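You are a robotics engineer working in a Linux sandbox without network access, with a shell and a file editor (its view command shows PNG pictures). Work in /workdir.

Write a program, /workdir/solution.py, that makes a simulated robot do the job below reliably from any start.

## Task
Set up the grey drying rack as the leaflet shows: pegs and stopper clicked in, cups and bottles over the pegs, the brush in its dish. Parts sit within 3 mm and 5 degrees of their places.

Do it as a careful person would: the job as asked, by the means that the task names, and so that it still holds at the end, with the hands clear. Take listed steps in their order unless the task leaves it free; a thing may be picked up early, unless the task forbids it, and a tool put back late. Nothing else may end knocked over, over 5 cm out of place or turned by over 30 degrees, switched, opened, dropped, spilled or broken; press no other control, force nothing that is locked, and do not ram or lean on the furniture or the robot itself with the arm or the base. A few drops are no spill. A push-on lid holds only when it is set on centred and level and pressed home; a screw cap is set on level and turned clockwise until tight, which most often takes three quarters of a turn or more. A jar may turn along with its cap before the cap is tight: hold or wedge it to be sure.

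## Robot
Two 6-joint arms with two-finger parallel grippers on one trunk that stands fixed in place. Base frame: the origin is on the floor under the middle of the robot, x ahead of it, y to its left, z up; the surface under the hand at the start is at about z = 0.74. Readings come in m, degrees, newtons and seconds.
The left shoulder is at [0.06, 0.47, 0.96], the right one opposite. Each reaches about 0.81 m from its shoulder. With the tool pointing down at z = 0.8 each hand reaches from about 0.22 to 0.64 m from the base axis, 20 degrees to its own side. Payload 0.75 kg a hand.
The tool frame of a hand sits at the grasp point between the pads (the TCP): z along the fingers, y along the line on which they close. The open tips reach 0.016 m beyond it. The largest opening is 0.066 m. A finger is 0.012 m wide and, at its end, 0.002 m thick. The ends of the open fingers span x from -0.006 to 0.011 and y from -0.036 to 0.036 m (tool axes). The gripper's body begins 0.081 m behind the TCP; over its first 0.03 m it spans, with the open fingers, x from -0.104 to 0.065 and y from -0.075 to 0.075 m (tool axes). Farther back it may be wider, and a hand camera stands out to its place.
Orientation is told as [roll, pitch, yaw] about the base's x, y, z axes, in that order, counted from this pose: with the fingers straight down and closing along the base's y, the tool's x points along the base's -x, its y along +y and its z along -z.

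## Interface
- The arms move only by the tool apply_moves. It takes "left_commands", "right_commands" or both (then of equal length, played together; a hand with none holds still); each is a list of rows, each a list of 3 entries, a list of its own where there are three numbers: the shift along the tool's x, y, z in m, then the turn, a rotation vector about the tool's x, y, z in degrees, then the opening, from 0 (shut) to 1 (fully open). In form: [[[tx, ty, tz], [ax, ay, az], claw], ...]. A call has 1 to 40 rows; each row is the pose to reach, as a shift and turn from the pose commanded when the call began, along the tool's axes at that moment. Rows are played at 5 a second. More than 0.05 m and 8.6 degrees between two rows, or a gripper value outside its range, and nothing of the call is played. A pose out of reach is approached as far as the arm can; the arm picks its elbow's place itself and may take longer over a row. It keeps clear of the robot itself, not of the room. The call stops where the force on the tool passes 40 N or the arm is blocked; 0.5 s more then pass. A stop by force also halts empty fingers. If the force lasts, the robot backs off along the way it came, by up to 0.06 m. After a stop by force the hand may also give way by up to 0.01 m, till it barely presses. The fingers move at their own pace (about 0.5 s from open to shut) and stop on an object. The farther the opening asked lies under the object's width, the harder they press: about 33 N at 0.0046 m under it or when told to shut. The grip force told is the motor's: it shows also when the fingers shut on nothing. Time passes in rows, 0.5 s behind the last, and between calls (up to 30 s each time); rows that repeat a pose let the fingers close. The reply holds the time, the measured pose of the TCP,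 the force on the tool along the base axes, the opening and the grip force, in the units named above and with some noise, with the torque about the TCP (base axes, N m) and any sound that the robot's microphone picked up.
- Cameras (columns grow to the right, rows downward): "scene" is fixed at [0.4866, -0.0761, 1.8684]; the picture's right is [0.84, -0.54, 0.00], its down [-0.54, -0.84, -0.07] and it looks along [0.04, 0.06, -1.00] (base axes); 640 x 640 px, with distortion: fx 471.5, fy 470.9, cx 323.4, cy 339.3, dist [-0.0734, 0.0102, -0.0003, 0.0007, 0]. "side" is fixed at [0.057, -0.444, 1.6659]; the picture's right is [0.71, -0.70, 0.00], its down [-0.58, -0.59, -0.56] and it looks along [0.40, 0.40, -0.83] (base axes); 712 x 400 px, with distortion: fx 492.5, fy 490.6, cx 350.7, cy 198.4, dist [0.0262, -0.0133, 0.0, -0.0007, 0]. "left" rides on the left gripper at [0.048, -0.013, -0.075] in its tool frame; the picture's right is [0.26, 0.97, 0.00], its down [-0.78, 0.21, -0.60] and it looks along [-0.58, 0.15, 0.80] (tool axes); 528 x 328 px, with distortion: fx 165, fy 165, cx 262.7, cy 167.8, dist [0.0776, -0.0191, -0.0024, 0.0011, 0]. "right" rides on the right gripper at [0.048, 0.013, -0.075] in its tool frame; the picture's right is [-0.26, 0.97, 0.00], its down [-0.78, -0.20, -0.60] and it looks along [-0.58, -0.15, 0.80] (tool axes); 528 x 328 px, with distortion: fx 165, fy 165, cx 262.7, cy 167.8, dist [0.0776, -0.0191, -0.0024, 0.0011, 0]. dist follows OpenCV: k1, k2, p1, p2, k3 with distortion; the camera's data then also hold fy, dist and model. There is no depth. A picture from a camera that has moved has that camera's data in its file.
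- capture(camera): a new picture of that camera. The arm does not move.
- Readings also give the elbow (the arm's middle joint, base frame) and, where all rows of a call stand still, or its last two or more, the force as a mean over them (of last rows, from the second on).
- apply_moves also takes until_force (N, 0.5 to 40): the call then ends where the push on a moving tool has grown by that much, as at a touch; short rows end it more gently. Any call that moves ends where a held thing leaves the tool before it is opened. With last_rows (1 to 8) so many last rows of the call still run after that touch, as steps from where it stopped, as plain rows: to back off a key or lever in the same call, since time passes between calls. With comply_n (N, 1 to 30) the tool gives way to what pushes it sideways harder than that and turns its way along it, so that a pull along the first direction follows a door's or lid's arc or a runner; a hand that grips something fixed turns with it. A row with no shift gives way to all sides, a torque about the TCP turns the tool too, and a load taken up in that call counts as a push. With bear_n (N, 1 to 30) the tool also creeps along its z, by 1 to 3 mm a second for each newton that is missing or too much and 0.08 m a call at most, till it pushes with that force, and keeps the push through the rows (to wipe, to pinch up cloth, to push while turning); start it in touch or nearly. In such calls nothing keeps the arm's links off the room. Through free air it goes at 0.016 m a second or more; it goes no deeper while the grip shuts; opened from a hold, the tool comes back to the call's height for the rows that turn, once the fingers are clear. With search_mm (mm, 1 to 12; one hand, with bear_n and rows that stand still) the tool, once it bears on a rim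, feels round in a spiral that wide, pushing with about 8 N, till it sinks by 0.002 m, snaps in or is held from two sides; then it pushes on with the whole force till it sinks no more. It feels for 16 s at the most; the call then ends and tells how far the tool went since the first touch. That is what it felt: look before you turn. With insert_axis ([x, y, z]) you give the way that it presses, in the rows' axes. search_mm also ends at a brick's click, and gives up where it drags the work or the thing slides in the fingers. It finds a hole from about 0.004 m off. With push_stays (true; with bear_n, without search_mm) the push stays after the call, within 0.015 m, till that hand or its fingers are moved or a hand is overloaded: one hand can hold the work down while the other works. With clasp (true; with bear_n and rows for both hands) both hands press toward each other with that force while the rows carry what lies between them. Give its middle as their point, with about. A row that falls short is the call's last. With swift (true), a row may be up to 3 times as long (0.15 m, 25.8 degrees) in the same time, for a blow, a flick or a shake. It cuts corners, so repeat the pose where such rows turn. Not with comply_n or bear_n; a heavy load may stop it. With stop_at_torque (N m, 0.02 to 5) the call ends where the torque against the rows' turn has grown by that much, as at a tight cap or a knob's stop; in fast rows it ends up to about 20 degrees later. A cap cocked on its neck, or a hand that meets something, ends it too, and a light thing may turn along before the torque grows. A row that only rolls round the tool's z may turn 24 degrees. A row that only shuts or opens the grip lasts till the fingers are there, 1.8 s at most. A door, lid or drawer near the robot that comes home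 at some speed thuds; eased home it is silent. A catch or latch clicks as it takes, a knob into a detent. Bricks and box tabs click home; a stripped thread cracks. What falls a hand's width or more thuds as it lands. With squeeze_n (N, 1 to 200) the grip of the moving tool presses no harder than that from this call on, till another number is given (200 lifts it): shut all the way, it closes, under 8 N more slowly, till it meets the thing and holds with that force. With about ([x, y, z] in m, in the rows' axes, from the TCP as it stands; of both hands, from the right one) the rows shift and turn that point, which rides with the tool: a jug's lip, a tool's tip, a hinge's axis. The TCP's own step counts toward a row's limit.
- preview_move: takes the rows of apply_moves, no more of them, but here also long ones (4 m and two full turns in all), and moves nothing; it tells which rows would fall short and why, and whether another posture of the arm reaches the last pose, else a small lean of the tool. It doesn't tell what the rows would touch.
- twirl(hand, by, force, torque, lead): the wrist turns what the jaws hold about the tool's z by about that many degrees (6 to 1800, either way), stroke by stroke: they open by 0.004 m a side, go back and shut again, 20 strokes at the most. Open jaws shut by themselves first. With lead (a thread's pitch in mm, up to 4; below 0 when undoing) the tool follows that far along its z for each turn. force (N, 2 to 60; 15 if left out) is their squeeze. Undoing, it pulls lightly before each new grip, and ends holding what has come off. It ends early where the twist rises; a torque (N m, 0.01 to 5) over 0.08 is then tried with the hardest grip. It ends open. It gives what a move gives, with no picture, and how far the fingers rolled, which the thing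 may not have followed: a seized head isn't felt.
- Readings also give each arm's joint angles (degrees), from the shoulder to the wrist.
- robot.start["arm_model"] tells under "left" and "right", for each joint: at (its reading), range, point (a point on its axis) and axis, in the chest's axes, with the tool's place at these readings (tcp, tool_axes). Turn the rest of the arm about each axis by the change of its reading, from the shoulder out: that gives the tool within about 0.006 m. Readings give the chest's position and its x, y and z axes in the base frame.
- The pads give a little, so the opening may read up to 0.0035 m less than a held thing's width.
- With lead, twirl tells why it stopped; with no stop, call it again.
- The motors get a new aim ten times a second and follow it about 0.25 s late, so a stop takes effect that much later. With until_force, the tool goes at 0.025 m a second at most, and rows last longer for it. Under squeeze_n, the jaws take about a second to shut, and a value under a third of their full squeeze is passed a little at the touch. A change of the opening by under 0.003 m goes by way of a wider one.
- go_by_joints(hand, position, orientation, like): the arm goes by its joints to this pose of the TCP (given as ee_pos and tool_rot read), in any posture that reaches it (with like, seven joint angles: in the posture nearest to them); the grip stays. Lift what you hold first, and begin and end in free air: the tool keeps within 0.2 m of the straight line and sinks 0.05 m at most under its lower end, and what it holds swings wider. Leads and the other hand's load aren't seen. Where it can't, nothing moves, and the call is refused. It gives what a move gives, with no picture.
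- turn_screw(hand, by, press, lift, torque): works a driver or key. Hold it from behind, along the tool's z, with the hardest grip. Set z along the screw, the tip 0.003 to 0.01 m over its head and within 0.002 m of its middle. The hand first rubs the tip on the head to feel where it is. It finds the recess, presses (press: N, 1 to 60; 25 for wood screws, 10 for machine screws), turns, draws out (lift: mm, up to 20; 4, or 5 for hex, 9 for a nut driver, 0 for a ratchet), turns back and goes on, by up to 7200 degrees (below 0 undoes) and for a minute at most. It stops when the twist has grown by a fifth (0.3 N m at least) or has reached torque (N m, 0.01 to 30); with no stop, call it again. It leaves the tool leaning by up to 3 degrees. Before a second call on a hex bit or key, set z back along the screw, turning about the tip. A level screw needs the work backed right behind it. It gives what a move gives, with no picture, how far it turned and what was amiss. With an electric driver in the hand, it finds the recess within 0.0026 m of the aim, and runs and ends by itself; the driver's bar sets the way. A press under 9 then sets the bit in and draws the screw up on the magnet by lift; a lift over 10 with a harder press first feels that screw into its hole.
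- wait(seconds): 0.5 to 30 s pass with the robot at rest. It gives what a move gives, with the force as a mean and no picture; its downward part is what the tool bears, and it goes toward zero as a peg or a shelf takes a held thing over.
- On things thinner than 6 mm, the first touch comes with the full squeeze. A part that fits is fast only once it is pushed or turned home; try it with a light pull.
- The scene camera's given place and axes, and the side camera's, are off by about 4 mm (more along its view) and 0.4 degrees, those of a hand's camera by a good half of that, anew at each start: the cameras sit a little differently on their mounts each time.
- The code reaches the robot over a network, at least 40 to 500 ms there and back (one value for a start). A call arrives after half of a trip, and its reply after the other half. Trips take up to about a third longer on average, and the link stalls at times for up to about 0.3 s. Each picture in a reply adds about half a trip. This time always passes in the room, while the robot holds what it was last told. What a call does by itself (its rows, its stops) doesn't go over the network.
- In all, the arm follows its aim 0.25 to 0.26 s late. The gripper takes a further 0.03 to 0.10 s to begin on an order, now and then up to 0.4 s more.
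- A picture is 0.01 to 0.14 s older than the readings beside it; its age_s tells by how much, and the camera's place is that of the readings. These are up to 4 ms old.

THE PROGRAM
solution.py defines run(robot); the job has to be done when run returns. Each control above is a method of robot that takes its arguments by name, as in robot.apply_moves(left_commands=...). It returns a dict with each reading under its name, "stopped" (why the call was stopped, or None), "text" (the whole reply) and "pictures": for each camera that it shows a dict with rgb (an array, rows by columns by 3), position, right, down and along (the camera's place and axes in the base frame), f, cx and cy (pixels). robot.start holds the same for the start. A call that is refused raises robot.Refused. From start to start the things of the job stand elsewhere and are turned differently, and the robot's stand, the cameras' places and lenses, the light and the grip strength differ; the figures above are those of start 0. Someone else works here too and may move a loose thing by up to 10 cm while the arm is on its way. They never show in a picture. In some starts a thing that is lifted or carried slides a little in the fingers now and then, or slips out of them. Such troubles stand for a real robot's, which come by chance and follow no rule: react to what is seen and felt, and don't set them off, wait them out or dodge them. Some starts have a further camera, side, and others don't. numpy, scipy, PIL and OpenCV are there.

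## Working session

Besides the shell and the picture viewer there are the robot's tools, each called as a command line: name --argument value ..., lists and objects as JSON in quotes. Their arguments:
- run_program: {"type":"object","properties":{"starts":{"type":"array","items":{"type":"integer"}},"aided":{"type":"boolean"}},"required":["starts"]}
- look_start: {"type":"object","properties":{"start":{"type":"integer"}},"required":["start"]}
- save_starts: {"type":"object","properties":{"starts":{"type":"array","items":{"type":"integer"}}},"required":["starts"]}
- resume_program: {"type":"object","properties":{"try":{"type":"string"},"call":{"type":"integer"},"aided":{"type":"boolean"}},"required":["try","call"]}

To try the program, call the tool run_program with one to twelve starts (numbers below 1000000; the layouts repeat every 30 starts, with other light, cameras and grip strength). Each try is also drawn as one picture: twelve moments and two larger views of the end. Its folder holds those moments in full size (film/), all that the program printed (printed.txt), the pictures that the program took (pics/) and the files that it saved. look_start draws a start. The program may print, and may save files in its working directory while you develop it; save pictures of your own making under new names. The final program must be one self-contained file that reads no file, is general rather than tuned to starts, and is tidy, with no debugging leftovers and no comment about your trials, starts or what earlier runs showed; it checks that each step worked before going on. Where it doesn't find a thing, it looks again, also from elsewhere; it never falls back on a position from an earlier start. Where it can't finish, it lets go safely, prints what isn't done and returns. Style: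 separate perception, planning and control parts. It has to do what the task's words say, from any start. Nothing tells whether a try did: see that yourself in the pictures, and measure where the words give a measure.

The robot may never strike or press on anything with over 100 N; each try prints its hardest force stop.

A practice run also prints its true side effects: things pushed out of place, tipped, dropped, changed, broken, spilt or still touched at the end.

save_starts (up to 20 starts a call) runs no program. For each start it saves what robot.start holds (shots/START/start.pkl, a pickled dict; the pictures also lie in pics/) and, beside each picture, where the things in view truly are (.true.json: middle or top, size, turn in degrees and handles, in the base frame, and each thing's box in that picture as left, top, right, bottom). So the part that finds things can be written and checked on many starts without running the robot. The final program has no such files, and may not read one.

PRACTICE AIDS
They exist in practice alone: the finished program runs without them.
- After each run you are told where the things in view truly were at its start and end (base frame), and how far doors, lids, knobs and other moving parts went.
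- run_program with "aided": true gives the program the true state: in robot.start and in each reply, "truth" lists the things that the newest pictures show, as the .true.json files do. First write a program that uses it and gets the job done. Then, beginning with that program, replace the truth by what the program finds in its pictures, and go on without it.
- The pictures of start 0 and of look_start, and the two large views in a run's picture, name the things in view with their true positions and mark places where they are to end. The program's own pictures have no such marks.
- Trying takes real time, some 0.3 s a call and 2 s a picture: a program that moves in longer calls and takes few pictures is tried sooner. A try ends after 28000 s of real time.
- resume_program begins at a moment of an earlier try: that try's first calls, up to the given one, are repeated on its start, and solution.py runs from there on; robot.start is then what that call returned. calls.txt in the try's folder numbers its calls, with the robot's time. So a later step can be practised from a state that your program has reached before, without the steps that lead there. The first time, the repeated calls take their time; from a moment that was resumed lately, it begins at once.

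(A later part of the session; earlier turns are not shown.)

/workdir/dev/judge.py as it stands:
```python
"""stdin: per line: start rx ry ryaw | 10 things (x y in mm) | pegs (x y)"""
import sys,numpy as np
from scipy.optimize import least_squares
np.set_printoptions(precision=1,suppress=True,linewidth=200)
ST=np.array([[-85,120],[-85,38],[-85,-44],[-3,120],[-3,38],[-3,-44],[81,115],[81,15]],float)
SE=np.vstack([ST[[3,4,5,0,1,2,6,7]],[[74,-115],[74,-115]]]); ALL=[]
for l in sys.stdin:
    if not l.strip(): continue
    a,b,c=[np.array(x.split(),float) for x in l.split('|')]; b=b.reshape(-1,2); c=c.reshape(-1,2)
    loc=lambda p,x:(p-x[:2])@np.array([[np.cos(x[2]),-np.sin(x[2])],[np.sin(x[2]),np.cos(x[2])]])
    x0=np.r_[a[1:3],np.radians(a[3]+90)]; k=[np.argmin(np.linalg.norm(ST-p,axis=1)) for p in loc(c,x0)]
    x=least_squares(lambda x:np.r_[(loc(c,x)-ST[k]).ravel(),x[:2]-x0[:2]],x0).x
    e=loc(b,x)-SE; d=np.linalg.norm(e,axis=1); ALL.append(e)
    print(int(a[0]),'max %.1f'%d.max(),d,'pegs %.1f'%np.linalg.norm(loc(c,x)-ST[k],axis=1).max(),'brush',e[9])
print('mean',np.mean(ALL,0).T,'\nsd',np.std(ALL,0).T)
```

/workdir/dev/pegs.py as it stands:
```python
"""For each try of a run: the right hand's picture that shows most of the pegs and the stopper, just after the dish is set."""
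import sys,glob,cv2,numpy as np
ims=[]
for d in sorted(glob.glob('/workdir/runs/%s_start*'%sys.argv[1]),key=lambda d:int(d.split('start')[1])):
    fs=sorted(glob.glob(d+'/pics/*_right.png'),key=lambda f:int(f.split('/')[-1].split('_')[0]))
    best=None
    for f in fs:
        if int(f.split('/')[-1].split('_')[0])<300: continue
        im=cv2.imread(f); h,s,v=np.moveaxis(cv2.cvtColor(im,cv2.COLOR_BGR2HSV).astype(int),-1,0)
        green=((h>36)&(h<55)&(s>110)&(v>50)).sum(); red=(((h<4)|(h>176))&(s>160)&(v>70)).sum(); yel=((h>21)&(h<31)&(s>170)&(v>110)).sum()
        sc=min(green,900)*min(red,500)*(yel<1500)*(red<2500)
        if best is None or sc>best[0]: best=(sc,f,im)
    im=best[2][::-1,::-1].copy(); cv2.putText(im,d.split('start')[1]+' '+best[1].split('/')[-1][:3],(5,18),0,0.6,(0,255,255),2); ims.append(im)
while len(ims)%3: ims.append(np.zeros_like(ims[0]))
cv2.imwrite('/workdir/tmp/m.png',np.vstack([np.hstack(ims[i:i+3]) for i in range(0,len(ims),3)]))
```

View /workdir/tmp/m.png

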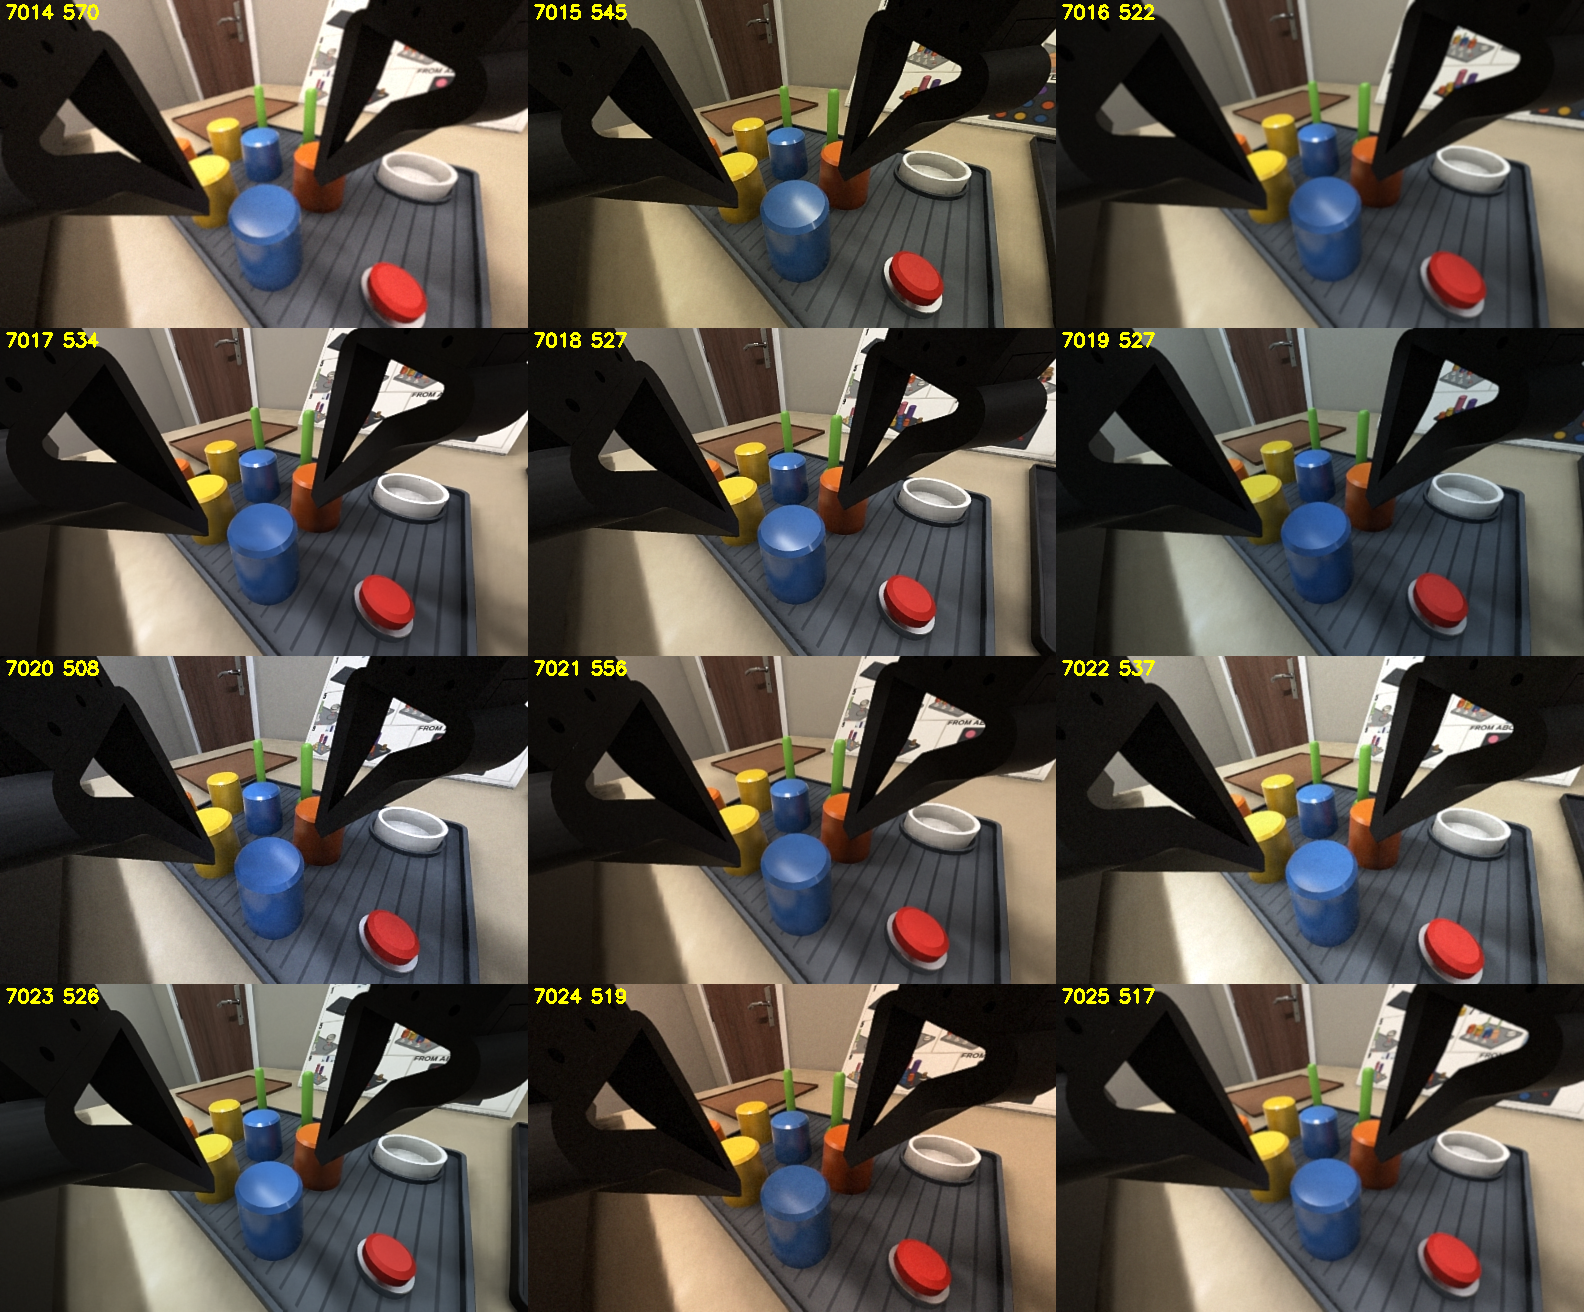

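View /workdir/runs/035_start7015/film.png

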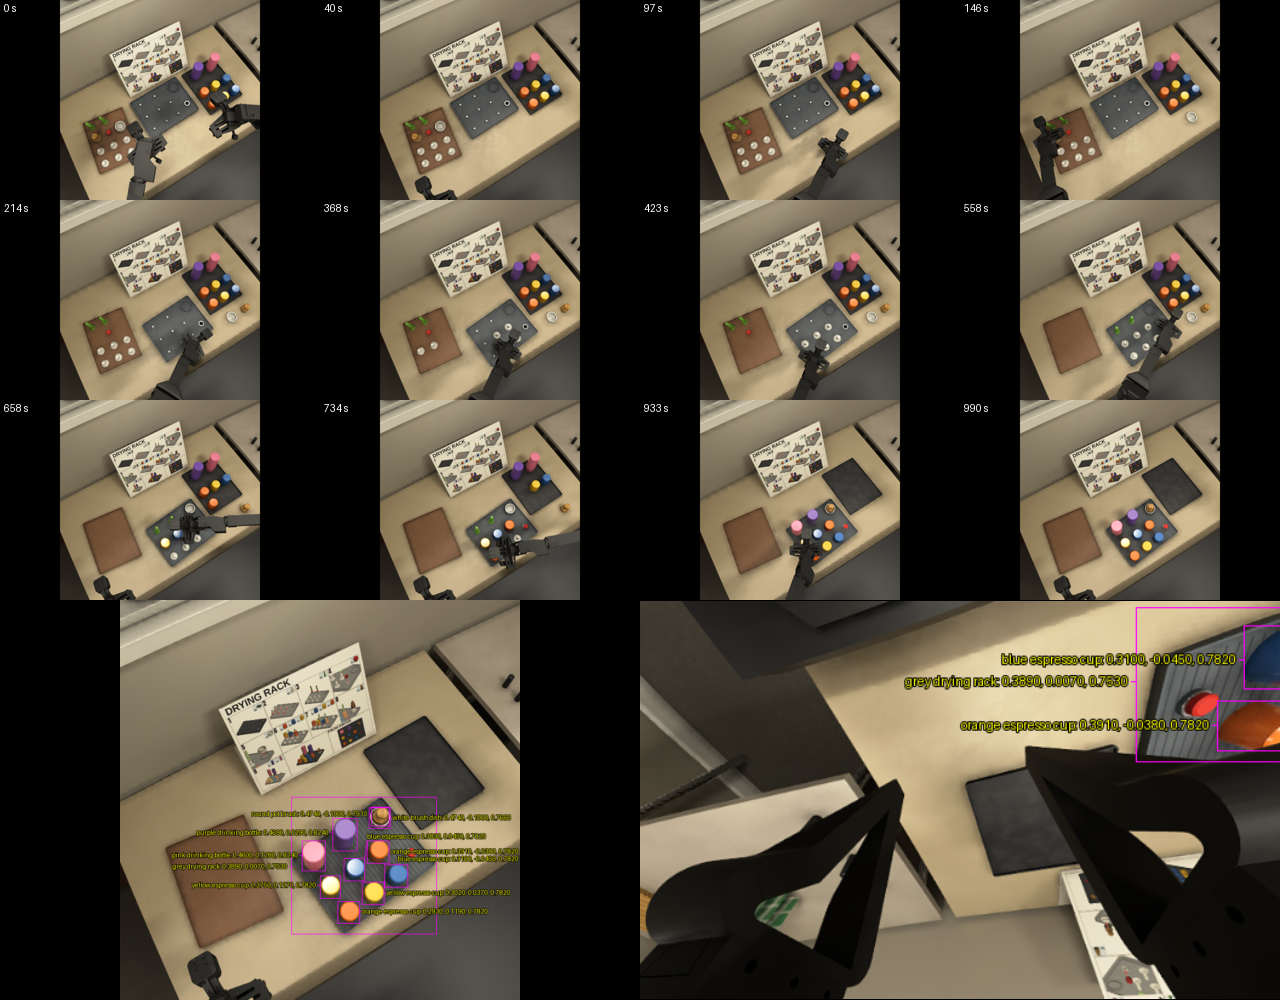

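run_program --starts '[7026,7027,7028,7029,7030,7031,7032,7033,7034,7035,7036,7037]'

```text
start 7026: the program ran to its end; ended at 1079 s after 592 calls; force stops 0; side effects: none; picture: runs/036_start7026/film.png
truly, at the start (base frame, m): grey drying rack middle [0.525, 0.012, 0.753], turned -95.0 degrees; yellow espresso cup middle [0.43, -0.313, 0.772], turned -90.0 degrees; blue espresso cup middle [0.431, -0.396, 0.772], turned -90.0 degrees; orange espresso cup middle [0.429, -0.23, 0.772], turned -90.0 degrees; orange espresso cup middle [0.515, -0.23, 0.772], turned -90.0 degrees; yellow espresso cup middle [0.516, -0.313, 0.772], turned -90.0 degrees; blue espresso cup middle [0.517, -0.396, 0.772], turned -90.0 degrees; pink drinking bottle middle [0.638, -0.372, 0.814], turned -90.0 degrees; purple drinking bottle middle [0.637, -0.252, 0.814], turned -90.0 degrees; white brush dish middle [0.59, 0.257, 0.756], turned -90.0 degrees; round pot brush middle [0.585, 0.402, 0.777], turned -90.0 degrees; short white peg middle [0.435, 0.41, 0.766], turned -90.0 degrees; short white peg middle [0.435, 0.332, 0.766], turned -90.0 degrees; short white peg middle [0.435, 0.254, 0.766], turned -90.0 degrees; short white peg middle [0.507, 0.41, 0.766], turned -90.0 degrees; short white peg middle [0.507, 0.332, 0.766], turned -90.0 degrees
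truly, at the end (base frame, m): grey drying rack middle [0.39, 0.007, 0.753], turned -86.0 degrees; yellow espresso cup middle [0.38, 0.127, 0.782], turned -81.0 degrees; blue espresso cup middle [0.385, 0.045, 0.782], turned -43.0 degrees; orange espresso cup middle [0.39, -0.037, 0.782], turned -69.0 degrees; orange espresso cup middle [0.298, 0.121, 0.782], turned -79.0 degrees; yellow espresso cup middle [0.304, 0.04, 0.782], turned -74.0 degrees; blue espresso cup middle [0.308, -0.043, 0.782], turned -38.0 degrees; pink drinking bottle middle [0.464, 0.127, 0.824], turned -28.0 degrees; purple drinking bottle middle [0.471, 0.027, 0.824], turned -60.0 degrees; white brush dish middle [0.472, -0.103, 0.766], turned -154.0 degrees; round pot brush middle [0.472, -0.103, 0.791], turned -168.0 degrees; short white peg middle [0.391, -0.037, 0.776], turned -141.0 degrees; short white peg middle [0.309, -0.042, 0.776], turned -135.0 degrees; short white peg middle [0.385, 0.045, 0.776], turned -110.0 degrees; short white peg middle [0.298, 0.121, 0.776], turned -143.0 degrees; short white peg middle [0.38, 0.127, 0.776], turned -123.0 degrees

start 7027: the program ran to its end; ended at 938 s after 560 calls; force stops 0; side effects: none; picture: runs/036_start7027/film.png
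truly, at the start (base frame, m): grey drying rack middle [0.573, 0.0, 0.753], turned -88.0 degrees; yellow espresso cup middle [0.437, -0.326, 0.772], turned -88.0 degrees; blue espresso cup middle [0.44, -0.409, 0.772], turned -88.0 degrees; orange espresso cup middle [0.433, -0.243, 0.772], turned -88.0 degrees; orange espresso cup middle [0.519, -0.24, 0.772], turned -88.0 degrees; yellow espresso cup middle [0.523, -0.323, 0.772], turned -88.0 degrees; blue espresso cup middle [0.526, -0.406, 0.772], turned -88.0 degrees; pink drinking bottle middle [0.647, -0.378, 0.814], turned -88.0 degrees; purple drinking bottle middle [0.642, -0.258, 0.814], turned -88.0 degrees; white brush dish middle [0.62, 0.286, 0.756], turned -90.0 degrees; round pot brush middle [0.614, 0.431, 0.777], turned -90.0 degrees; short white peg middle [0.464, 0.438, 0.766], turned -90.0 degrees; short white peg middle [0.464, 0.36, 0.766], turned -90.0 degrees; short white peg middle [0.465, 0.282, 0.766], turned -90.0 degrees; short white peg middle [0.536, 0.439, 0.766], turned -90.0 degrees; short white peg middle [0.536, 0.361, 0.766], turned -90.0 degrees
truly, at the end (base frame, m): grey drying rack middle [0.395, 0.003, 0.753], turned -86.0 degrees; yellow espresso cup middle [0.386, 0.123, 0.782], turned -77.0 degrees; blue espresso cup middle [0.391, 0.041, 0.782], turned -42.0 degrees; orange espresso cup middle [0.398, -0.042, 0.782], turned -67.0 degrees; orange espresso cup middle [0.303, 0.116, 0.782], turned -77.0 degrees; yellow espresso cup middle [0.31, 0.035, 0.782], turned -71.0 degrees; blue espresso cup middle [0.315, -0.047, 0.782], turned -36.0 degrees; pink drinking bottle middle [0.468, 0.124, 0.824], turned -23.0 degrees; purple drinking bottle middle [0.476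, 0.023, 0.824], turned -57.0 degrees; white brush dish middle [0.479, -0.107, 0.766], turned -156.0 degrees; round pot brush middle [0.479, -0.107, 0.791], turned -159.0 degrees; short white peg middle [0.396, -0.041, 0.776], turned -147.0 degrees; short white peg middle [0.391, 0.041, 0.776], turned -129.0 degrees; short white peg middle [0.315, -0.047, 0.776], turned -137.0 degrees; short white peg middle [0.309, 0.035, 0.776], turned -141.0 degrees; short white peg middle [0.385, 0.123, 0.776], turned -124.0 degrees

start 7028: the program ran to its end; ended at 1380 s after 651 calls; force stops 0; side effects: none; picture: runs/036_start7028/film.png
truly, at the start (base frame, m): grey drying rack middle [0.54, 0.016, 0.753], turned -91.0 degrees; yellow espresso cup middle [0.43, -0.344, 0.772], turned -94.0 degrees; blue espresso cup middle [0.425, -0.427, 0.772], turned -94.0 degrees; orange espresso cup middle [0.435, -0.261, 0.772], turned -94.0 degrees; orange espresso cup middle [0.521, -0.266, 0.772], turned -94.0 degrees; yellow espresso cup middle [0.516, -0.349, 0.772], turned -94.0 degrees; blue espresso cup middle [0.511, -0.432, 0.772], turned -94.0 degrees; pink drinking bottle middle [0.634, -0.417, 0.814], turned -94.0 degrees; purple drinking bottle middle [0.642, -0.297, 0.814], turned -94.0 degrees; white brush dish middle [0.59, 0.257, 0.756], turned -90.0 degrees; round pot brush middle [0.585, 0.402, 0.777], turned -90.0 degrees; short white peg middle [0.435, 0.41, 0.766], turned -90.0 degrees; short white peg middle [0.435, 0.332, 0.766], turned -90.0 degrees; short white peg middle [0.435, 0.254, 0.766], turned -90.0 degrees; short white peg middle [0.507, 0.41, 0.766], turned -90.0 degrees; short white peg middle [0.507, 0.332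, 0.766], turned -90.0 degrees
truly, at the end (base frame, m): grey drying rack middle [0.389, 0.004, 0.753], turned -86.0 degrees; yellow espresso cup middle [0.38, 0.125, 0.782], turned -80.0 degrees; blue espresso cup middle [0.385, 0.043, 0.782], turned -43.0 degrees; orange espresso cup middle [0.391, -0.04, 0.782], turned -71.0 degrees; orange espresso cup middle [0.296, 0.118, 0.782], turned -79.0 degrees; yellow espresso cup middle [0.303, 0.036, 0.782], turned -74.0 degrees; blue espresso cup middle [0.308, -0.046, 0.782], turned -39.0 degrees; pink drinking bottle middle [0.463, 0.125, 0.824], turned -77.0 degrees; purple drinking bottle middle [0.47, 0.025, 0.824], turned -60.0 degrees; white brush dish middle [0.473, -0.105, 0.766], turned -152.0 degrees; round pot brush middle [0.472, -0.106, 0.791], turned -170.0 degrees; short white peg middle [0.39, -0.04, 0.776], turned -138.0 degrees; short white peg middle [0.308, -0.045, 0.777], turned -130.0 degrees; short white peg middle [0.385, 0.042, 0.776], turned -114.0 degrees; short white peg middle [0.303, 0.036, 0.776], turned -151.0 degrees; short white peg middle [0.378, 0.124, 0.777], turned -120.0 degrees

start 7029: the program ran to its end; ended at 1197 s after 620 calls; force stops 0; side effects: none; picture: runs/036_start7029/film.png
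truly, at the start (base frame, m): grey drying rack middle [0.574, -0.005, 0.753], turned -90.0 degrees; yellow espresso cup middle [0.448, -0.347, 0.772], turned -91.0 degrees; blue espresso cup middle [0.446, -0.43, 0.772], turned -91.0 degrees; orange espresso cup middle [0.449, -0.264, 0.772], turned -91.0 degrees; orange espresso cup middle [0.535, -0.266, 0.772], turned -91.0 degrees; yellow espresso cup middle [0.533, -0.349, 0.772], turned -91.0 degrees; blue espresso cup middle [0.532, -0.432, 0.772], turned -91.0 degrees; pink drinking bottle middle [0.655, -0.411, 0.814], turned -91.0 degrees; purple drinking bottle middle [0.656, -0.291, 0.814], turned -91.0 degrees; white brush dish middle [0.59, 0.298, 0.756], turned -93.0 degrees; round pot brush middle [0.592, 0.443, 0.777], turned -93.0 degrees; short white peg middle [0.443, 0.459, 0.766], turned -93.0 degrees; short white peg middle [0.439, 0.381, 0.766], turned -93.0 degrees; short white peg middle [0.435, 0.304, 0.766], turned -93.0 degrees; short white peg middle [0.515, 0.456, 0.766], turned -93.0 degrees; short white peg middle [0.511, 0.378, 0.766], turned -93.0 degrees
truly, at the end (base frame, m): grey drying rack middle [0.395, -0.012, 0.753], turned -93.0 degrees; yellow espresso cup middle [0.4, 0.107, 0.782], turned -93.0 degrees; blue espresso cup middle [0.395, 0.025, 0.782], turned -40.0 degrees; orange espresso cup middle [0.39, -0.056, 0.782], turned -67.0 degrees; orange espresso cup middle [0.317, 0.112, 0.782], turned -78.0 degrees; yellow espresso cup middle [0.313, 0.031, 0.782], turned -90.0 degrees; blue espresso cup middle [0.308, -0.052, 0.782], turned -40.0 degrees; pink drinking bottle middle [0.483, 0.098, 0.824], turned -57.0 degrees; purple drinking bottle middle [0.478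, -0.002, 0.824], turned -59.0 degrees; white brush dish middle [0.463, -0.131, 0.766], turned -163.0 degrees; round pot brush middle [0.463, -0.131, 0.791], turned -178.0 degrees; short white peg middle [0.394, 0.026, 0.776], turned -143.0 degrees; short white peg middle [0.309, -0.052, 0.776], turned -144.0 degrees; short white peg middle [0.39, -0.056, 0.776], turned -142.0 degrees; short white peg middle [0.317, 0.112, 0.776], turned -146.0 degrees; short white peg middle [0.399, 0.108, 0.776], turned -126.0 degrees

start 7030: the program ran to its end; ended at 1033 s after 583 calls; force stops 0; side effects: none; picture: runs/036_start7030/film.png
truly, at the start (base frame, m): grey drying rack middle [0.533, 0.0, 0.753], turned -93.0 degrees; yellow espresso cup middle [0.45, -0.358, 0.772], turned -90.0 degrees; blue espresso cup middle [0.45, -0.441, 0.772], turned -90.0 degrees; orange espresso cup middle [0.449, -0.275, 0.772], turned -90.0 degrees; orange espresso cup middle [0.535, -0.275, 0.772], turned -90.0 degrees; yellow espresso cup middle [0.536, -0.358, 0.772], turned -90.0 degrees; blue espresso cup middle [0.536, -0.441, 0.772], turned -90.0 degrees; pink drinking bottle middle [0.658, -0.417, 0.814], turned -90.0 degrees; purple drinking bottle middle [0.658, -0.297, 0.814], turned -90.0 degrees; white brush dish middle [0.59, 0.257, 0.756], turned -90.0 degrees; round pot brush middle [0.585, 0.402, 0.777], turned -90.0 degrees; short white peg middle [0.435, 0.41, 0.766], turned -90.0 degrees; short white peg middle [0.435, 0.332, 0.766], turned -90.0 degrees; short white peg middle [0.435, 0.254, 0.766], turned -90.0 degrees; short white peg middle [0.507, 0.41, 0.766], turned -90.0 degrees; short white peg middle [0.507, 0.332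, 0.766], turned -90.0 degrees
truly, at the end (base frame, m): grey drying rack middle [0.388, -0.002, 0.753], turned -87.0 degrees; yellow espresso cup middle [0.379, 0.119, 0.782], turned -88.0 degrees; blue espresso cup middle [0.385, 0.035, 0.782], turned -37.0 degrees; orange espresso cup middle [0.388, -0.046, 0.782], turned -64.0 degrees; orange espresso cup middle [0.298, 0.113, 0.782], turned -74.0 degrees; yellow espresso cup middle [0.302, 0.031, 0.782], turned -69.0 degrees; blue espresso cup middle [0.307, -0.051, 0.782], turned -34.0 degrees; pink drinking bottle middle [0.465, 0.117, 0.824], turned -55.0 degrees; purple drinking bottle middle [0.47, 0.018, 0.824], turned -56.0 degrees; white brush dish middle [0.47, -0.113, 0.766], turned -154.0 degrees; round pot brush middle [0.469, -0.114, 0.791], turned -169.0 degrees; short white peg middle [0.389, -0.046, 0.777], turned -138.0 degrees; short white peg middle [0.307, -0.051, 0.777], turned -145.0 degrees; short white peg middle [0.384, 0.036, 0.776], turned -114.0 degrees; short white peg middle [0.303, 0.031, 0.776], turned -144.0 degrees; short white peg middle [0.38, 0.118, 0.776], turned -121.0 degrees

start 7031: the program ran to its end; ended at 1128 s after 615 calls; force stops 0; side effects: none; picture: runs/036_start7031/film.png
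truly, at the start (base frame, m): grey drying rack middle [0.522, 0.008, 0.753], turned -90.0 degrees; yellow espresso cup middle [0.416, -0.32, 0.772], turned -91.0 degrees; blue espresso cup middle [0.414, -0.403, 0.772], turned -91.0 degrees; orange espresso cup middle [0.418, -0.237, 0.772], turned -91.0 degrees; orange espresso cup middle [0.504, -0.239, 0.772], turned -91.0 degrees; yellow espresso cup middle [0.502, -0.322, 0.772], turned -91.0 degrees; blue espresso cup middle [0.5, -0.405, 0.772], turned -91.0 degrees; pink drinking bottle middle [0.623, -0.384, 0.814], turned -91.0 degrees; purple drinking bottle middle [0.625, -0.264, 0.814], turned -91.0 degrees; white brush dish middle [0.616, 0.3, 0.756], turned -86.0 degrees; round pot brush middle [0.602, 0.444, 0.777], turned -86.0 degrees; short white peg middle [0.451, 0.443, 0.766], turned -86.0 degrees; short white peg middle [0.456, 0.365, 0.766], turned -86.0 degrees; short white peg middle [0.461, 0.287, 0.766], turned -86.0 degrees; short white peg middle [0.523, 0.447, 0.766], turned -86.0 degrees; short white peg middle [0.528, 0.369, 0.766], turned -86.0 degrees
truly, at the end (base frame, m): grey drying rack middle [0.398, 0.009, 0.753], turned -86.0 degrees; yellow espresso cup middle [0.389, 0.128, 0.782], turned -81.0 degrees; blue espresso cup middle [0.393, 0.046, 0.782], turned -43.0 degrees; orange espresso cup middle [0.399, -0.035, 0.782], turned -72.0 degrees; orange espresso cup middle [0.307, 0.124, 0.782], turned -81.0 degrees; yellow espresso cup middle [0.311, 0.041, 0.782], turned -74.0 degrees; blue espresso cup middle [0.316, -0.04, 0.782], turned -39.0 degrees; pink drinking bottle middle [0.473, 0.128, 0.824], turned -23.0 degrees; purple drinking bottle middle [0.478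, 0.029, 0.824], turned -60.0 degrees; white brush dish middle [0.48, -0.101, 0.766], turned 112.0 degrees; round pot brush middle [0.481, -0.101, 0.791], turned -169.0 degrees; short white peg middle [0.399, -0.035, 0.776], turned -138.0 degrees; short white peg middle [0.317, -0.041, 0.776], turned -130.0 degrees; short white peg middle [0.393, 0.047, 0.776], turned -112.0 degrees; short white peg middle [0.312, 0.041, 0.776], turned -144.0 degrees; short white peg middle [0.388, 0.128, 0.776], turned -120.0 degrees
Trying again, because the dish is not where it was.

start 7032: the program ran to its end; ended at 968 s after 566 calls; force stops 0; side effects: none; picture: runs/036_start7032/film.png
truly, at the start (base frame, m): grey drying rack middle [0.537, 0.009, 0.753], turned -85.0 degrees; yellow espresso cup middle [0.42, -0.314, 0.772], turned -90.0 degrees; blue espresso cup middle [0.42, -0.397, 0.772], turned -90.0 degrees; orange espresso cup middle [0.419, -0.231, 0.772], turned -90.0 degrees; orange espresso cup middle [0.505, -0.231, 0.772], turned -90.0 degrees; yellow espresso cup middle [0.506, -0.314, 0.772], turned -90.0 degrees; blue espresso cup middle [0.506, -0.397, 0.772], turned -90.0 degrees; pink drinking bottle middle [0.628, -0.374, 0.814], turned -90.0 degrees; purple drinking bottle middle [0.628, -0.254, 0.814], turned -90.0 degrees; white brush dish middle [0.59, 0.257, 0.756], turned -90.0 degrees; round pot brush middle [0.585, 0.402, 0.777], turned -90.0 degrees; short white peg middle [0.435, 0.41, 0.766], turned -90.0 degrees; short white peg middle [0.435, 0.332, 0.766], turned -90.0 degrees; short white peg middle [0.435, 0.254, 0.766], turned -90.0 degrees; short white peg middle [0.507, 0.41, 0.766], turned -90.0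 degrees; short white peg middle [0.507, 0.332, 0.766], turned -90.0 degrees
truly, at the end (base frame, m): grey drying rack middle [0.387, 0.002, 0.753], turned -85.0 degrees; yellow espresso cup middle [0.376, 0.122, 0.782], turned -81.0 degrees; blue espresso cup middle [0.382, 0.04, 0.782], turned -44.0 degrees; orange espresso cup middle [0.388, -0.042, 0.782], turned -71.0 degrees; orange espresso cup middle [0.293, 0.114, 0.782], turned -65.0 degrees; yellow espresso cup middle [0.3, 0.033, 0.782], turned -75.0 degrees; blue espresso cup middle [0.307, -0.048, 0.782], turned -40.0 degrees; pink drinking bottle middle [0.461, 0.124, 0.824], turned -14.0 degrees; purple drinking bottle middle [0.468, 0.023, 0.824], turned -60.0 degrees; white brush dish middle [0.472, -0.107, 0.766], turned -154.0 degrees; round pot brush middle [0.471, -0.107, 0.791], turned -167.0 degrees; short white peg middle [0.382, 0.04, 0.776], turned -127.0 degrees; short white peg middle [0.307, -0.048, 0.776], turned -135.0 degrees; short white peg middle [0.389, -0.041, 0.777], turned -125.0 degrees; short white peg middle [0.294, 0.115, 0.776], turned -144.0 degrees; short white peg middle [0.375, 0.122, 0.776], turned -121.0 degrees

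start 7033: the program ran to its end; ended at 915 s after 561 calls; force stops 0; side effects: none; picture: runs/036_start7033/film.png
truly, at the start (base frame, m): grey drying rack middle [0.558, 0.001, 0.753], turned -89.0 degrees; yellow espresso cup middle [0.419, -0.337, 0.772], turned -91.0 degrees; blue espresso cup middle [0.417, -0.42, 0.772], turned -91.0 degrees; orange espresso cup middle [0.421, -0.254, 0.772], turned -91.0 degrees; orange espresso cup middle [0.506, -0.256, 0.772], turned -91.0 degrees; yellow espresso cup middle [0.505, -0.339, 0.772], turned -91.0 degrees; blue espresso cup middle [0.503, -0.422, 0.772], turned -91.0 degrees; pink drinking bottle middle [0.626, -0.401, 0.814], turned -91.0 degrees; purple drinking bottle middle [0.628, -0.281, 0.814], turned -91.0 degrees; white brush dish middle [0.627, 0.293, 0.756], turned -89.0 degrees; round pot brush middle [0.62, 0.438, 0.777], turned -89.0 degrees; short white peg middle [0.47, 0.445, 0.766], turned -89.0 degrees; short white peg middle [0.471, 0.367, 0.766], turned -89.0 degrees; short white peg middle [0.472, 0.289, 0.766], turned -89.0 degrees; short white peg middle [0.542, 0.446, 0.766], turned -89.0 degrees; short white peg middle [0.543, 0.368, 0.766], turned -89.0 degrees
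truly, at the end (base frame, m): grey drying rack middle [0.399, 0.003, 0.753], turned -86.0 degrees; yellow espresso cup middle [0.39, 0.122, 0.782], turned -95.0 degrees; blue espresso cup middle [0.395, 0.041, 0.782], turned -42.0 degrees; orange espresso cup middle [0.4, -0.041, 0.782], turned -71.0 degrees; orange espresso cup middle [0.307, 0.117, 0.782], turned -78.0 degrees; yellow espresso cup middle [0.312, 0.034, 0.782], turned -73.0 degrees; blue espresso cup middle [0.318, -0.046, 0.782], turned -38.0 degrees; pink drinking bottle middle [0.473, 0.123, 0.824], turned -12.0 degrees; purple drinking bottle middle [0.48, 0.023, 0.824], turned -59.0 degrees; white brush dish middle [0.482, -0.108, 0.766], turned -158.0 degrees; round pot brush middle [0.481, -0.108, 0.791], turned -173.0 degrees; short white peg middle [0.399, -0.041, 0.777], turned -138.0 degrees; short white peg middle [0.318, -0.047, 0.776], turned -144.0 degrees; short white peg middle [0.394, 0.04, 0.776], turned -113.0 degrees; short white peg middle [0.313, 0.035, 0.776], turned -147.0 degrees; short white peg middle [0.389, 0.122, 0.776], turned -124.0 degrees

start 7034: the program ran to its end; ended at 1181 s after 615 calls; force stops 0; side effects: none; picture: runs/036_start7034/film.png
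truly, at the start (base frame, m): grey drying rack middle [0.52, 0.013, 0.753], turned -92.0 degrees; yellow espresso cup middle [0.424, -0.321, 0.772], turned -95.0 degrees; blue espresso cup middle [0.416, -0.404, 0.772], turned -95.0 degrees; orange espresso cup middle [0.431, -0.239, 0.772], turned -95.0 degrees; orange espresso cup middle [0.517, -0.246, 0.772], turned -95.0 degrees; yellow espresso cup middle [0.509, -0.329, 0.772], turned -95.0 degrees; blue espresso cup middle [0.502, -0.412, 0.772], turned -95.0 degrees; pink drinking bottle middle [0.626, -0.4, 0.814], turned -95.0 degrees; purple drinking bottle middle [0.636, -0.28, 0.814], turned -95.0 degrees; white brush dish middle [0.59, 0.257, 0.756], turned -90.0 degrees; round pot brush middle [0.585, 0.402, 0.777], turned -90.0 degrees; short white peg middle [0.435, 0.41, 0.766], turned -90.0 degrees; short white peg middle [0.435, 0.332, 0.766], turned -90.0 degrees; short white peg middle [0.435, 0.254, 0.766], turned -90.0 degrees; short white peg middle [0.507, 0.41, 0.766], turned -90.0 degrees; short white peg middle [0.507, 0.332, 0.766], turned -90.0 degrees
truly, at the end (base frame, m): grey drying rack middle [0.383, 0.004, 0.753], turned -85.0 degrees; yellow espresso cup middle [0.372, 0.124, 0.782], turned -85.0 degrees; blue espresso cup middle [0.378, 0.042, 0.782], turned -48.0 degrees; orange espresso cup middle [0.386, -0.039, 0.782], turned -74.0 degrees; orange espresso cup middle [0.289, 0.117, 0.782], turned -67.0 degrees; yellow espresso cup middle [0.296, 0.034, 0.782], turned -78.0 degrees; blue espresso cup middle [0.302, -0.047, 0.782], turned -42.0 degrees; pink drinking bottle middle [0.457, 0.125, 0.824], turned -36.0 degrees; purple drinking bottle middle [0.464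, 0.026, 0.824], turned -63.0 degrees; white brush dish middle [0.467, -0.105, 0.766], turned -155.0 degrees; round pot brush middle [0.467, -0.105, 0.791], turned -167.0 degrees; short white peg middle [0.385, -0.04, 0.777], turned -136.0 degrees; short white peg middle [0.303, -0.047, 0.776], turned -133.0 degrees; short white peg middle [0.378, 0.042, 0.777], turned -113.0 degrees; short white peg middle [0.296, 0.035, 0.776], turned -143.0 degrees; short white peg middle [0.372, 0.123, 0.776], turned -125.0 degrees
Trying again, because the right arm has stopped (stopped in row 7 (right hand): the held thing left the tool; the commanded pose is now the measured one).

start 7035: the program ran to its end; ended at 938 s after 580 calls; force stops 0; side effects: none; picture: runs/036_start7035/film.png
truly, at the start (base frame, m): grey drying rack middle [0.557, 0.016, 0.753], turned -93.0 degrees; yellow espresso cup middle [0.421, -0.343, 0.772], turned -88.0 degrees; blue espresso cup middle [0.423, -0.426, 0.772], turned -88.0 degrees; orange espresso cup middle [0.419, -0.26, 0.772], turned -88.0 degrees; orange espresso cup middle [0.505, -0.257, 0.772], turned -88.0 degrees; yellow espresso cup middle [0.507, -0.34, 0.772], turned -88.0 degrees; blue espresso cup middle [0.509, -0.423, 0.772], turned -88.0 degrees; pink drinking bottle middle [0.631, -0.397, 0.814], turned -88.0 degrees; purple drinking bottle middle [0.627, -0.277, 0.814], turned -88.0 degrees; white brush dish middle [0.59, 0.257, 0.756], turned -90.0 degrees; round pot brush middle [0.585, 0.402, 0.777], turned -90.0 degrees; short white peg middle [0.435, 0.41, 0.766], turned -90.0 degrees; short white peg middle [0.435, 0.332, 0.766], turned -90.0 degrees; short white peg middle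 [0.435, 0.254, 0.766], turned -90.0 degrees; short white peg middle [0.507, 0.41, 0.766], turned -90.0 degrees; short white peg middle [0.507, 0.332, 0.766], turned -90.0 degrees
truly, at the end (base frame, m): grey drying rack middle [0.4, 0.006, 0.753], turned -86.0 degrees; yellow espresso cup middle [0.39, 0.126, 0.782], turned -91.0 degrees; blue espresso cup middle [0.395, 0.044, 0.782], turned -39.0 degrees; orange espresso cup middle [0.401, -0.038, 0.782], turned -67.0 degrees; orange espresso cup middle [0.308, 0.12, 0.782], turned -76.0 degrees; yellow espresso cup middle [0.313, 0.037, 0.782], turned -71.0 degrees; blue espresso cup middle [0.32, -0.044, 0.782], turned -35.0 degrees; pink drinking bottle middle [0.474, 0.125, 0.824], turned -70.0 degrees; purple drinking bottle middle [0.481, 0.026, 0.824], turned -57.0 degrees; white brush dish middle [0.483, -0.104, 0.766], turned -154.0 degrees; round pot brush middle [0.483, -0.104, 0.791], turned -171.0 degrees; short white peg middle [0.395, 0.044, 0.776], turned -133.0 degrees; short white peg middle [0.319, -0.044, 0.776], turned -133.0 degrees; short white peg middle [0.401, -0.038, 0.777], turned -116.0 degrees; short white peg middle [0.307, 0.119, 0.776], turned -144.0 degrees; short white peg middle [0.389, 0.125, 0.776], turned -124.0 degrees

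start 7036: the program ran to its end; ended at 997 s after 606 calls; force stops 0; side effects: none; picture: runs/036_start7036/film.png
truly, at the start (base frame, m): grey drying rack middle [0.533, 0.009, 0.753], turned -96.0 degrees; yellow espresso cup middle [0.463, -0.347, 0.772], turned -92.0 degrees; blue espresso cup middle [0.46, -0.43, 0.772], turned -92.0 degrees; orange espresso cup middle [0.466, -0.264, 0.772], turned -92.0 degrees; orange espresso cup middle [0.552, -0.267, 0.772], turned -92.0 degrees; yellow espresso cup middle [0.549, -0.35, 0.772], turned -92.0 degrees; blue espresso cup middle [0.546, -0.433, 0.772], turned -92.0 degrees; pink drinking bottle middle [0.669, -0.414, 0.814], turned -92.0 degrees; purple drinking bottle middle [0.673, -0.294, 0.814], turned -92.0 degrees; white brush dish middle [0.595, 0.273, 0.756], turned -89.0 degrees; round pot brush middle [0.588, 0.418, 0.777], turned -89.0 degrees; short white peg middle [0.438, 0.424, 0.766], turned -89.0 degrees; short white peg middle [0.439, 0.346, 0.766], turned -89.0 degrees; short white peg middle [0.44, 0.268, 0.766], turned -89.0 degrees; short white peg middle [0.51, 0.425, 0.766], turned -89.0 degrees; short white peg middle [0.511, 0.347, 0.766], turned -89.0 degrees
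truly, at the end (base frame, m): grey drying rack middle [0.381, 0.007, 0.753], turned -86.0 degrees; yellow espresso cup middle [0.371, 0.127, 0.782], turned -92.0 degrees; blue espresso cup middle [0.377, 0.045, 0.782], turned -40.0 degrees; orange espresso cup middle [0.382, -0.037, 0.782], turned -66.0 degrees; orange espresso cup middle [0.289, 0.121, 0.782], turned -76.0 degrees; yellow espresso cup middle [0.295, 0.04, 0.782], turned -71.0 degrees; blue espresso cup middle [0.299, -0.043, 0.782], turned -36.0 degrees; pink drinking bottle middle [0.456, 0.127, 0.824], turned -56.0 degrees; purple drinking bottle middle [0.462, 0.028, 0.824], turned -57.0 degrees; white brush dish middle [0.463, -0.103, 0.766], turned -156.0 degrees; round pot brush middle [0.464, -0.104, 0.791], turned -167.0 degrees; short white peg middle [0.382, -0.036, 0.777], turned -139.0 degrees; short white peg middle [0.3, -0.042, 0.776], turned -133.0 degrees; short white peg middle [0.376, 0.045, 0.777], turned -112.0 degrees; short white peg middle [0.295, 0.04, 0.776], turned -144.0 degrees; short white peg middle [0.371, 0.127, 0.776], turned -116.0 degrees

start 7037: the program ran to its end; ended at 930 s after 563 calls; force stops 0; side effects: none; picture: runs/036_start7037/film.png
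truly, at the start (base frame, m): grey drying rack middle [0.561, 0.01, 0.753], turned -90.0 degrees; yellow espresso cup middle [0.429, -0.308, 0.772], turned -98.0 degrees; blue espresso cup middle [0.418, -0.39, 0.772], turned -98.0 degrees; orange espresso cup middle [0.44, -0.225, 0.772], turned -98.0 degrees; orange espresso cup middle [0.526, -0.237, 0.772], turned -98.0 degrees; yellow espresso cup middle [0.514, -0.319, 0.772], turned -98.0 degrees; blue espresso cup middle [0.503, -0.402, 0.772], turned -98.0 degrees; pink drinking bottle middle [0.627, -0.395, 0.814], turned -98.0 degrees; purple drinking bottle middle [0.643, -0.276, 0.814], turned -98.0 degrees; white brush dish middle [0.588, 0.245, 0.756], turned -92.0 degrees; round pot brush middle [0.586, 0.39, 0.777], turned -92.0 degrees; short white peg middle [0.437, 0.402, 0.766], turned -92.0 degrees; short white peg middle [0.435, 0.324, 0.766], turned -92.0 degrees; short white peg middle [0.433, 0.246, 0.766], turned -92.0 degrees; short white peg middle [0.509, 0.401, 0.766], turned -92.0 degrees; short white peg middle [0.507, 0.323, 0.766], turned -92.0 degrees
truly, at the end (base frame, m): grey drying rack middle [0.385, 0.005, 0.753], turned -85.0 degrees; yellow espresso cup middle [0.375, 0.125, 0.782], turned -89.0 degrees; blue espresso cup middle [0.38, 0.042, 0.782], turned -53.0 degrees; orange espresso cup middle [0.387, -0.039, 0.782], turned -78.0 degrees; orange espresso cup middle [0.293, 0.118, 0.782], turned -72.0 degrees; yellow espresso cup middle [0.298, 0.037, 0.782], turned -67.0 degrees; blue espresso cup middle [0.305, -0.045, 0.782], turned -46.0 degrees; pink drinking bottle middle [0.46, 0.126, 0.824], turned -79.0 degrees; purple drinking bottle middle [0.466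, 0.027, 0.824], turned -60.0 degrees; white brush dish middle [0.469, -0.104, 0.766], turned -153.0 degrees; round pot brush middle [0.47, -0.104, 0.791], turned -172.0 degrees; short white peg middle [0.38, 0.043, 0.776], turned -123.0 degrees; short white peg middle [0.305, -0.045, 0.777], turned -134.0 degrees; short white peg middle [0.387, -0.039, 0.776], turned -141.0 degrees; short white peg middle [0.292, 0.119, 0.776], turned -138.0 degrees; short white peg middle [0.374, 0.125, 0.776], turned -120.0 degrees
```

```bash
cd /workdir && python dev/judge.py <<'E'
7026 390 7 -86|380 127 385 45 390 -37 298 121 304 40 308 -43 464 127 471 27 472 -103 472 -103|391 -37 309 -42 385 45 298 121 380 127
7027 395 3 -86|386 123 391 41 398 -42 303 116 310 35 315 -47 468 124 476 23 479 -107 479 -107|396 -41 391 41 315 -47 309 35 385 123
7028 389 4 -86|380 125 385 43 391 -40 296 118 303 36 308 -46 463 125 470 25 473 -105 472 -106|390 -40 308 -45 385 42 303 36 378 124
7029 395 -12 -93|400 107 395 25 390 -56 317 112 313 31 308 -52 483 98 478 -2 463 -131 463 -131|394 26 309 -52 390 -56 317 112 399 108
7030 388 -2 -87|379 119 385 35 388 -46 298 113 302 31 307 -51 465 117 470 18 470 -113 469 -114|389 -46 307 -51 384 36 303 31 380 118
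7031 398 9 -86|389 128 393 46 399 -35 307 124 311 41 316 -40 473 128 478 29 480 -101 481 -101|399 -35 317 -41 393 47 312 41 388 128
7032 387 2 -85|376 122 382 40 388 -42 293 114 300 33 307 -48 461 124 468 23 472 -107 471 -107|382 40 307 -48 389 -41 294 115 375 122
7033 399 3 -86|390 122 395 41 400 -41 307 117 312 34 318 -46 473 123 480 23 482 -108 481 -108|399 -41 318 -47 394 40 313 35 389 122
7034 383 4 -85|372 124 378 42 386 -39 289 117 296 34 302 -47 457 125 464 26 467 -105 467 -105|385 -40 303 -47 378 42 296 35 372 123
7035 400 6 -86|390 126 395 44 401 -38 308 120 313 37 320 -44 474 125 481 26 483 -104 483 -104|395 44 319 -44 401 -38 307 119 389 125
7036 381 7 -86|371 127 377 45 382 -37 289 121 295 40 299 -43 456 127 462 28 463 -103 464 -104|382 -36 300 -42 376 45 295 40 371 127
7037 385 5 -85|375 125 380 42 387 -39 293 118 298 37 305 -45 460 126 466 27 469 -104 470 -104|380 43 305 -45 387 -39 292 119 374 125
E
python dev/pegs.py 036; cmp solution.py tmp/solution_034.py && echo same; grep -n "open(\|DEV\|import\|truth" solution.py
```

```text
7026 max 1.0 [0.3 0.2 0.6 0.3 0.8 1.  0.3 0.7 0.4 0.4] pegs 0.4 brush [-0.2 -0.3]
7027 max 2.0 [1.2 0.5 2.  0.9 1.3 0.6 1.1 0.7 1.1 1.1] pegs 0.6 brush [ 0.9 -0.6]
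7028 max 1.9 [1.9 1.3 1.1 0.7 0.7 0.5 0.5 0.4 1.4 0.8] pegs 0.8 brush [ 0.3 -0.7]
7029 max 1.6 [1.6 1.1 0.2 0.2 0.9 0.4 0.9 1.1 0.5 0.5] pegs 0.7 brush [-0.5 -0.2]
7030 max 1.5 [1.5 1.1 0.7 0.3 0.4 0.4 1.3 0.8 0.5 1.4] pegs 0.7 brush [-0.7 -1.3]
7031 max 1.6 [1.3 0.6 0.3 1.6 0.4 1.2 1.6 0.7 0.4 0.6] pegs 0.6 brush [ 0.6 -0.2]
7032 max 1.7 [0.8 0.2 0.7 1.3 0.5 0.3 1.7 1.2 1.3 0.9] pegs 0.7 brush [-0.1 -0.9]
7033 max 1.3 [1.1 1.1 0.7 0.1 1.1 0.9 0.4 0.6 1.3 0.6] pegs 0.7 brush [ 0.1 -0.6]
7034 max 1.9 [0.9 0.4 1.9 0.7 1.1 0.8 1.4 0.8 0.2 0.2] pegs 0.6 brush [ 0.  -0.2]
7035 max 1.9 [1.4 0.4 0.3 1.2 0.6 1.  1.9 1.1 0.7 0.7] pegs 0.4 brush [ 0.1 -0.7]
7036 max 1.8 [0.1 0.7 0.5 0.7 0.5 1.3 1.1 0.4 0.6 1.8] pegs 0.7 brush [ 0.8 -1.6]
7037 max 2.0 [1.2 1.  0.7 1.1 0.4 0.4 2.  0.6 0.6 1.5] pegs 0.7 brush [ 1.4 -0.5]
mean [[ 0.8  0.3  0.3  0.1  0.1 -0.1  0.8  0.4  0.3  0.2]
 [ 0.2 -0.1 -0.1 -0.2 -0.2 -0.1 -0.3 -0.2 -0.4 -0.7]] 
sd [[0.6 0.4 0.8 0.6 0.5 0.6 0.8 0.4 0.6 0.6]
 [0.6 0.6 0.5 0.6 0.5 0.5 0.6 0.6 0.3 0.4]]
same
8:import cv2
9:import numpy as np
10:from scipy.optimize import least_squares
11:from scipy.spatial.transform import Rotation
1678:    def open(self, arm, gap=FULL_GAP):
1686:        self.open(arm)
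1791:            self.open(arm)
1860:        self.open(arm, plan.opening)
1917:        self.open(arm)
1969:        self.open(arm)
2001:        self.open(arm)
2063:                skills.open(arm)
2066:            skills.open(arm)
2251:        self.skills.open(plan.arm)
```

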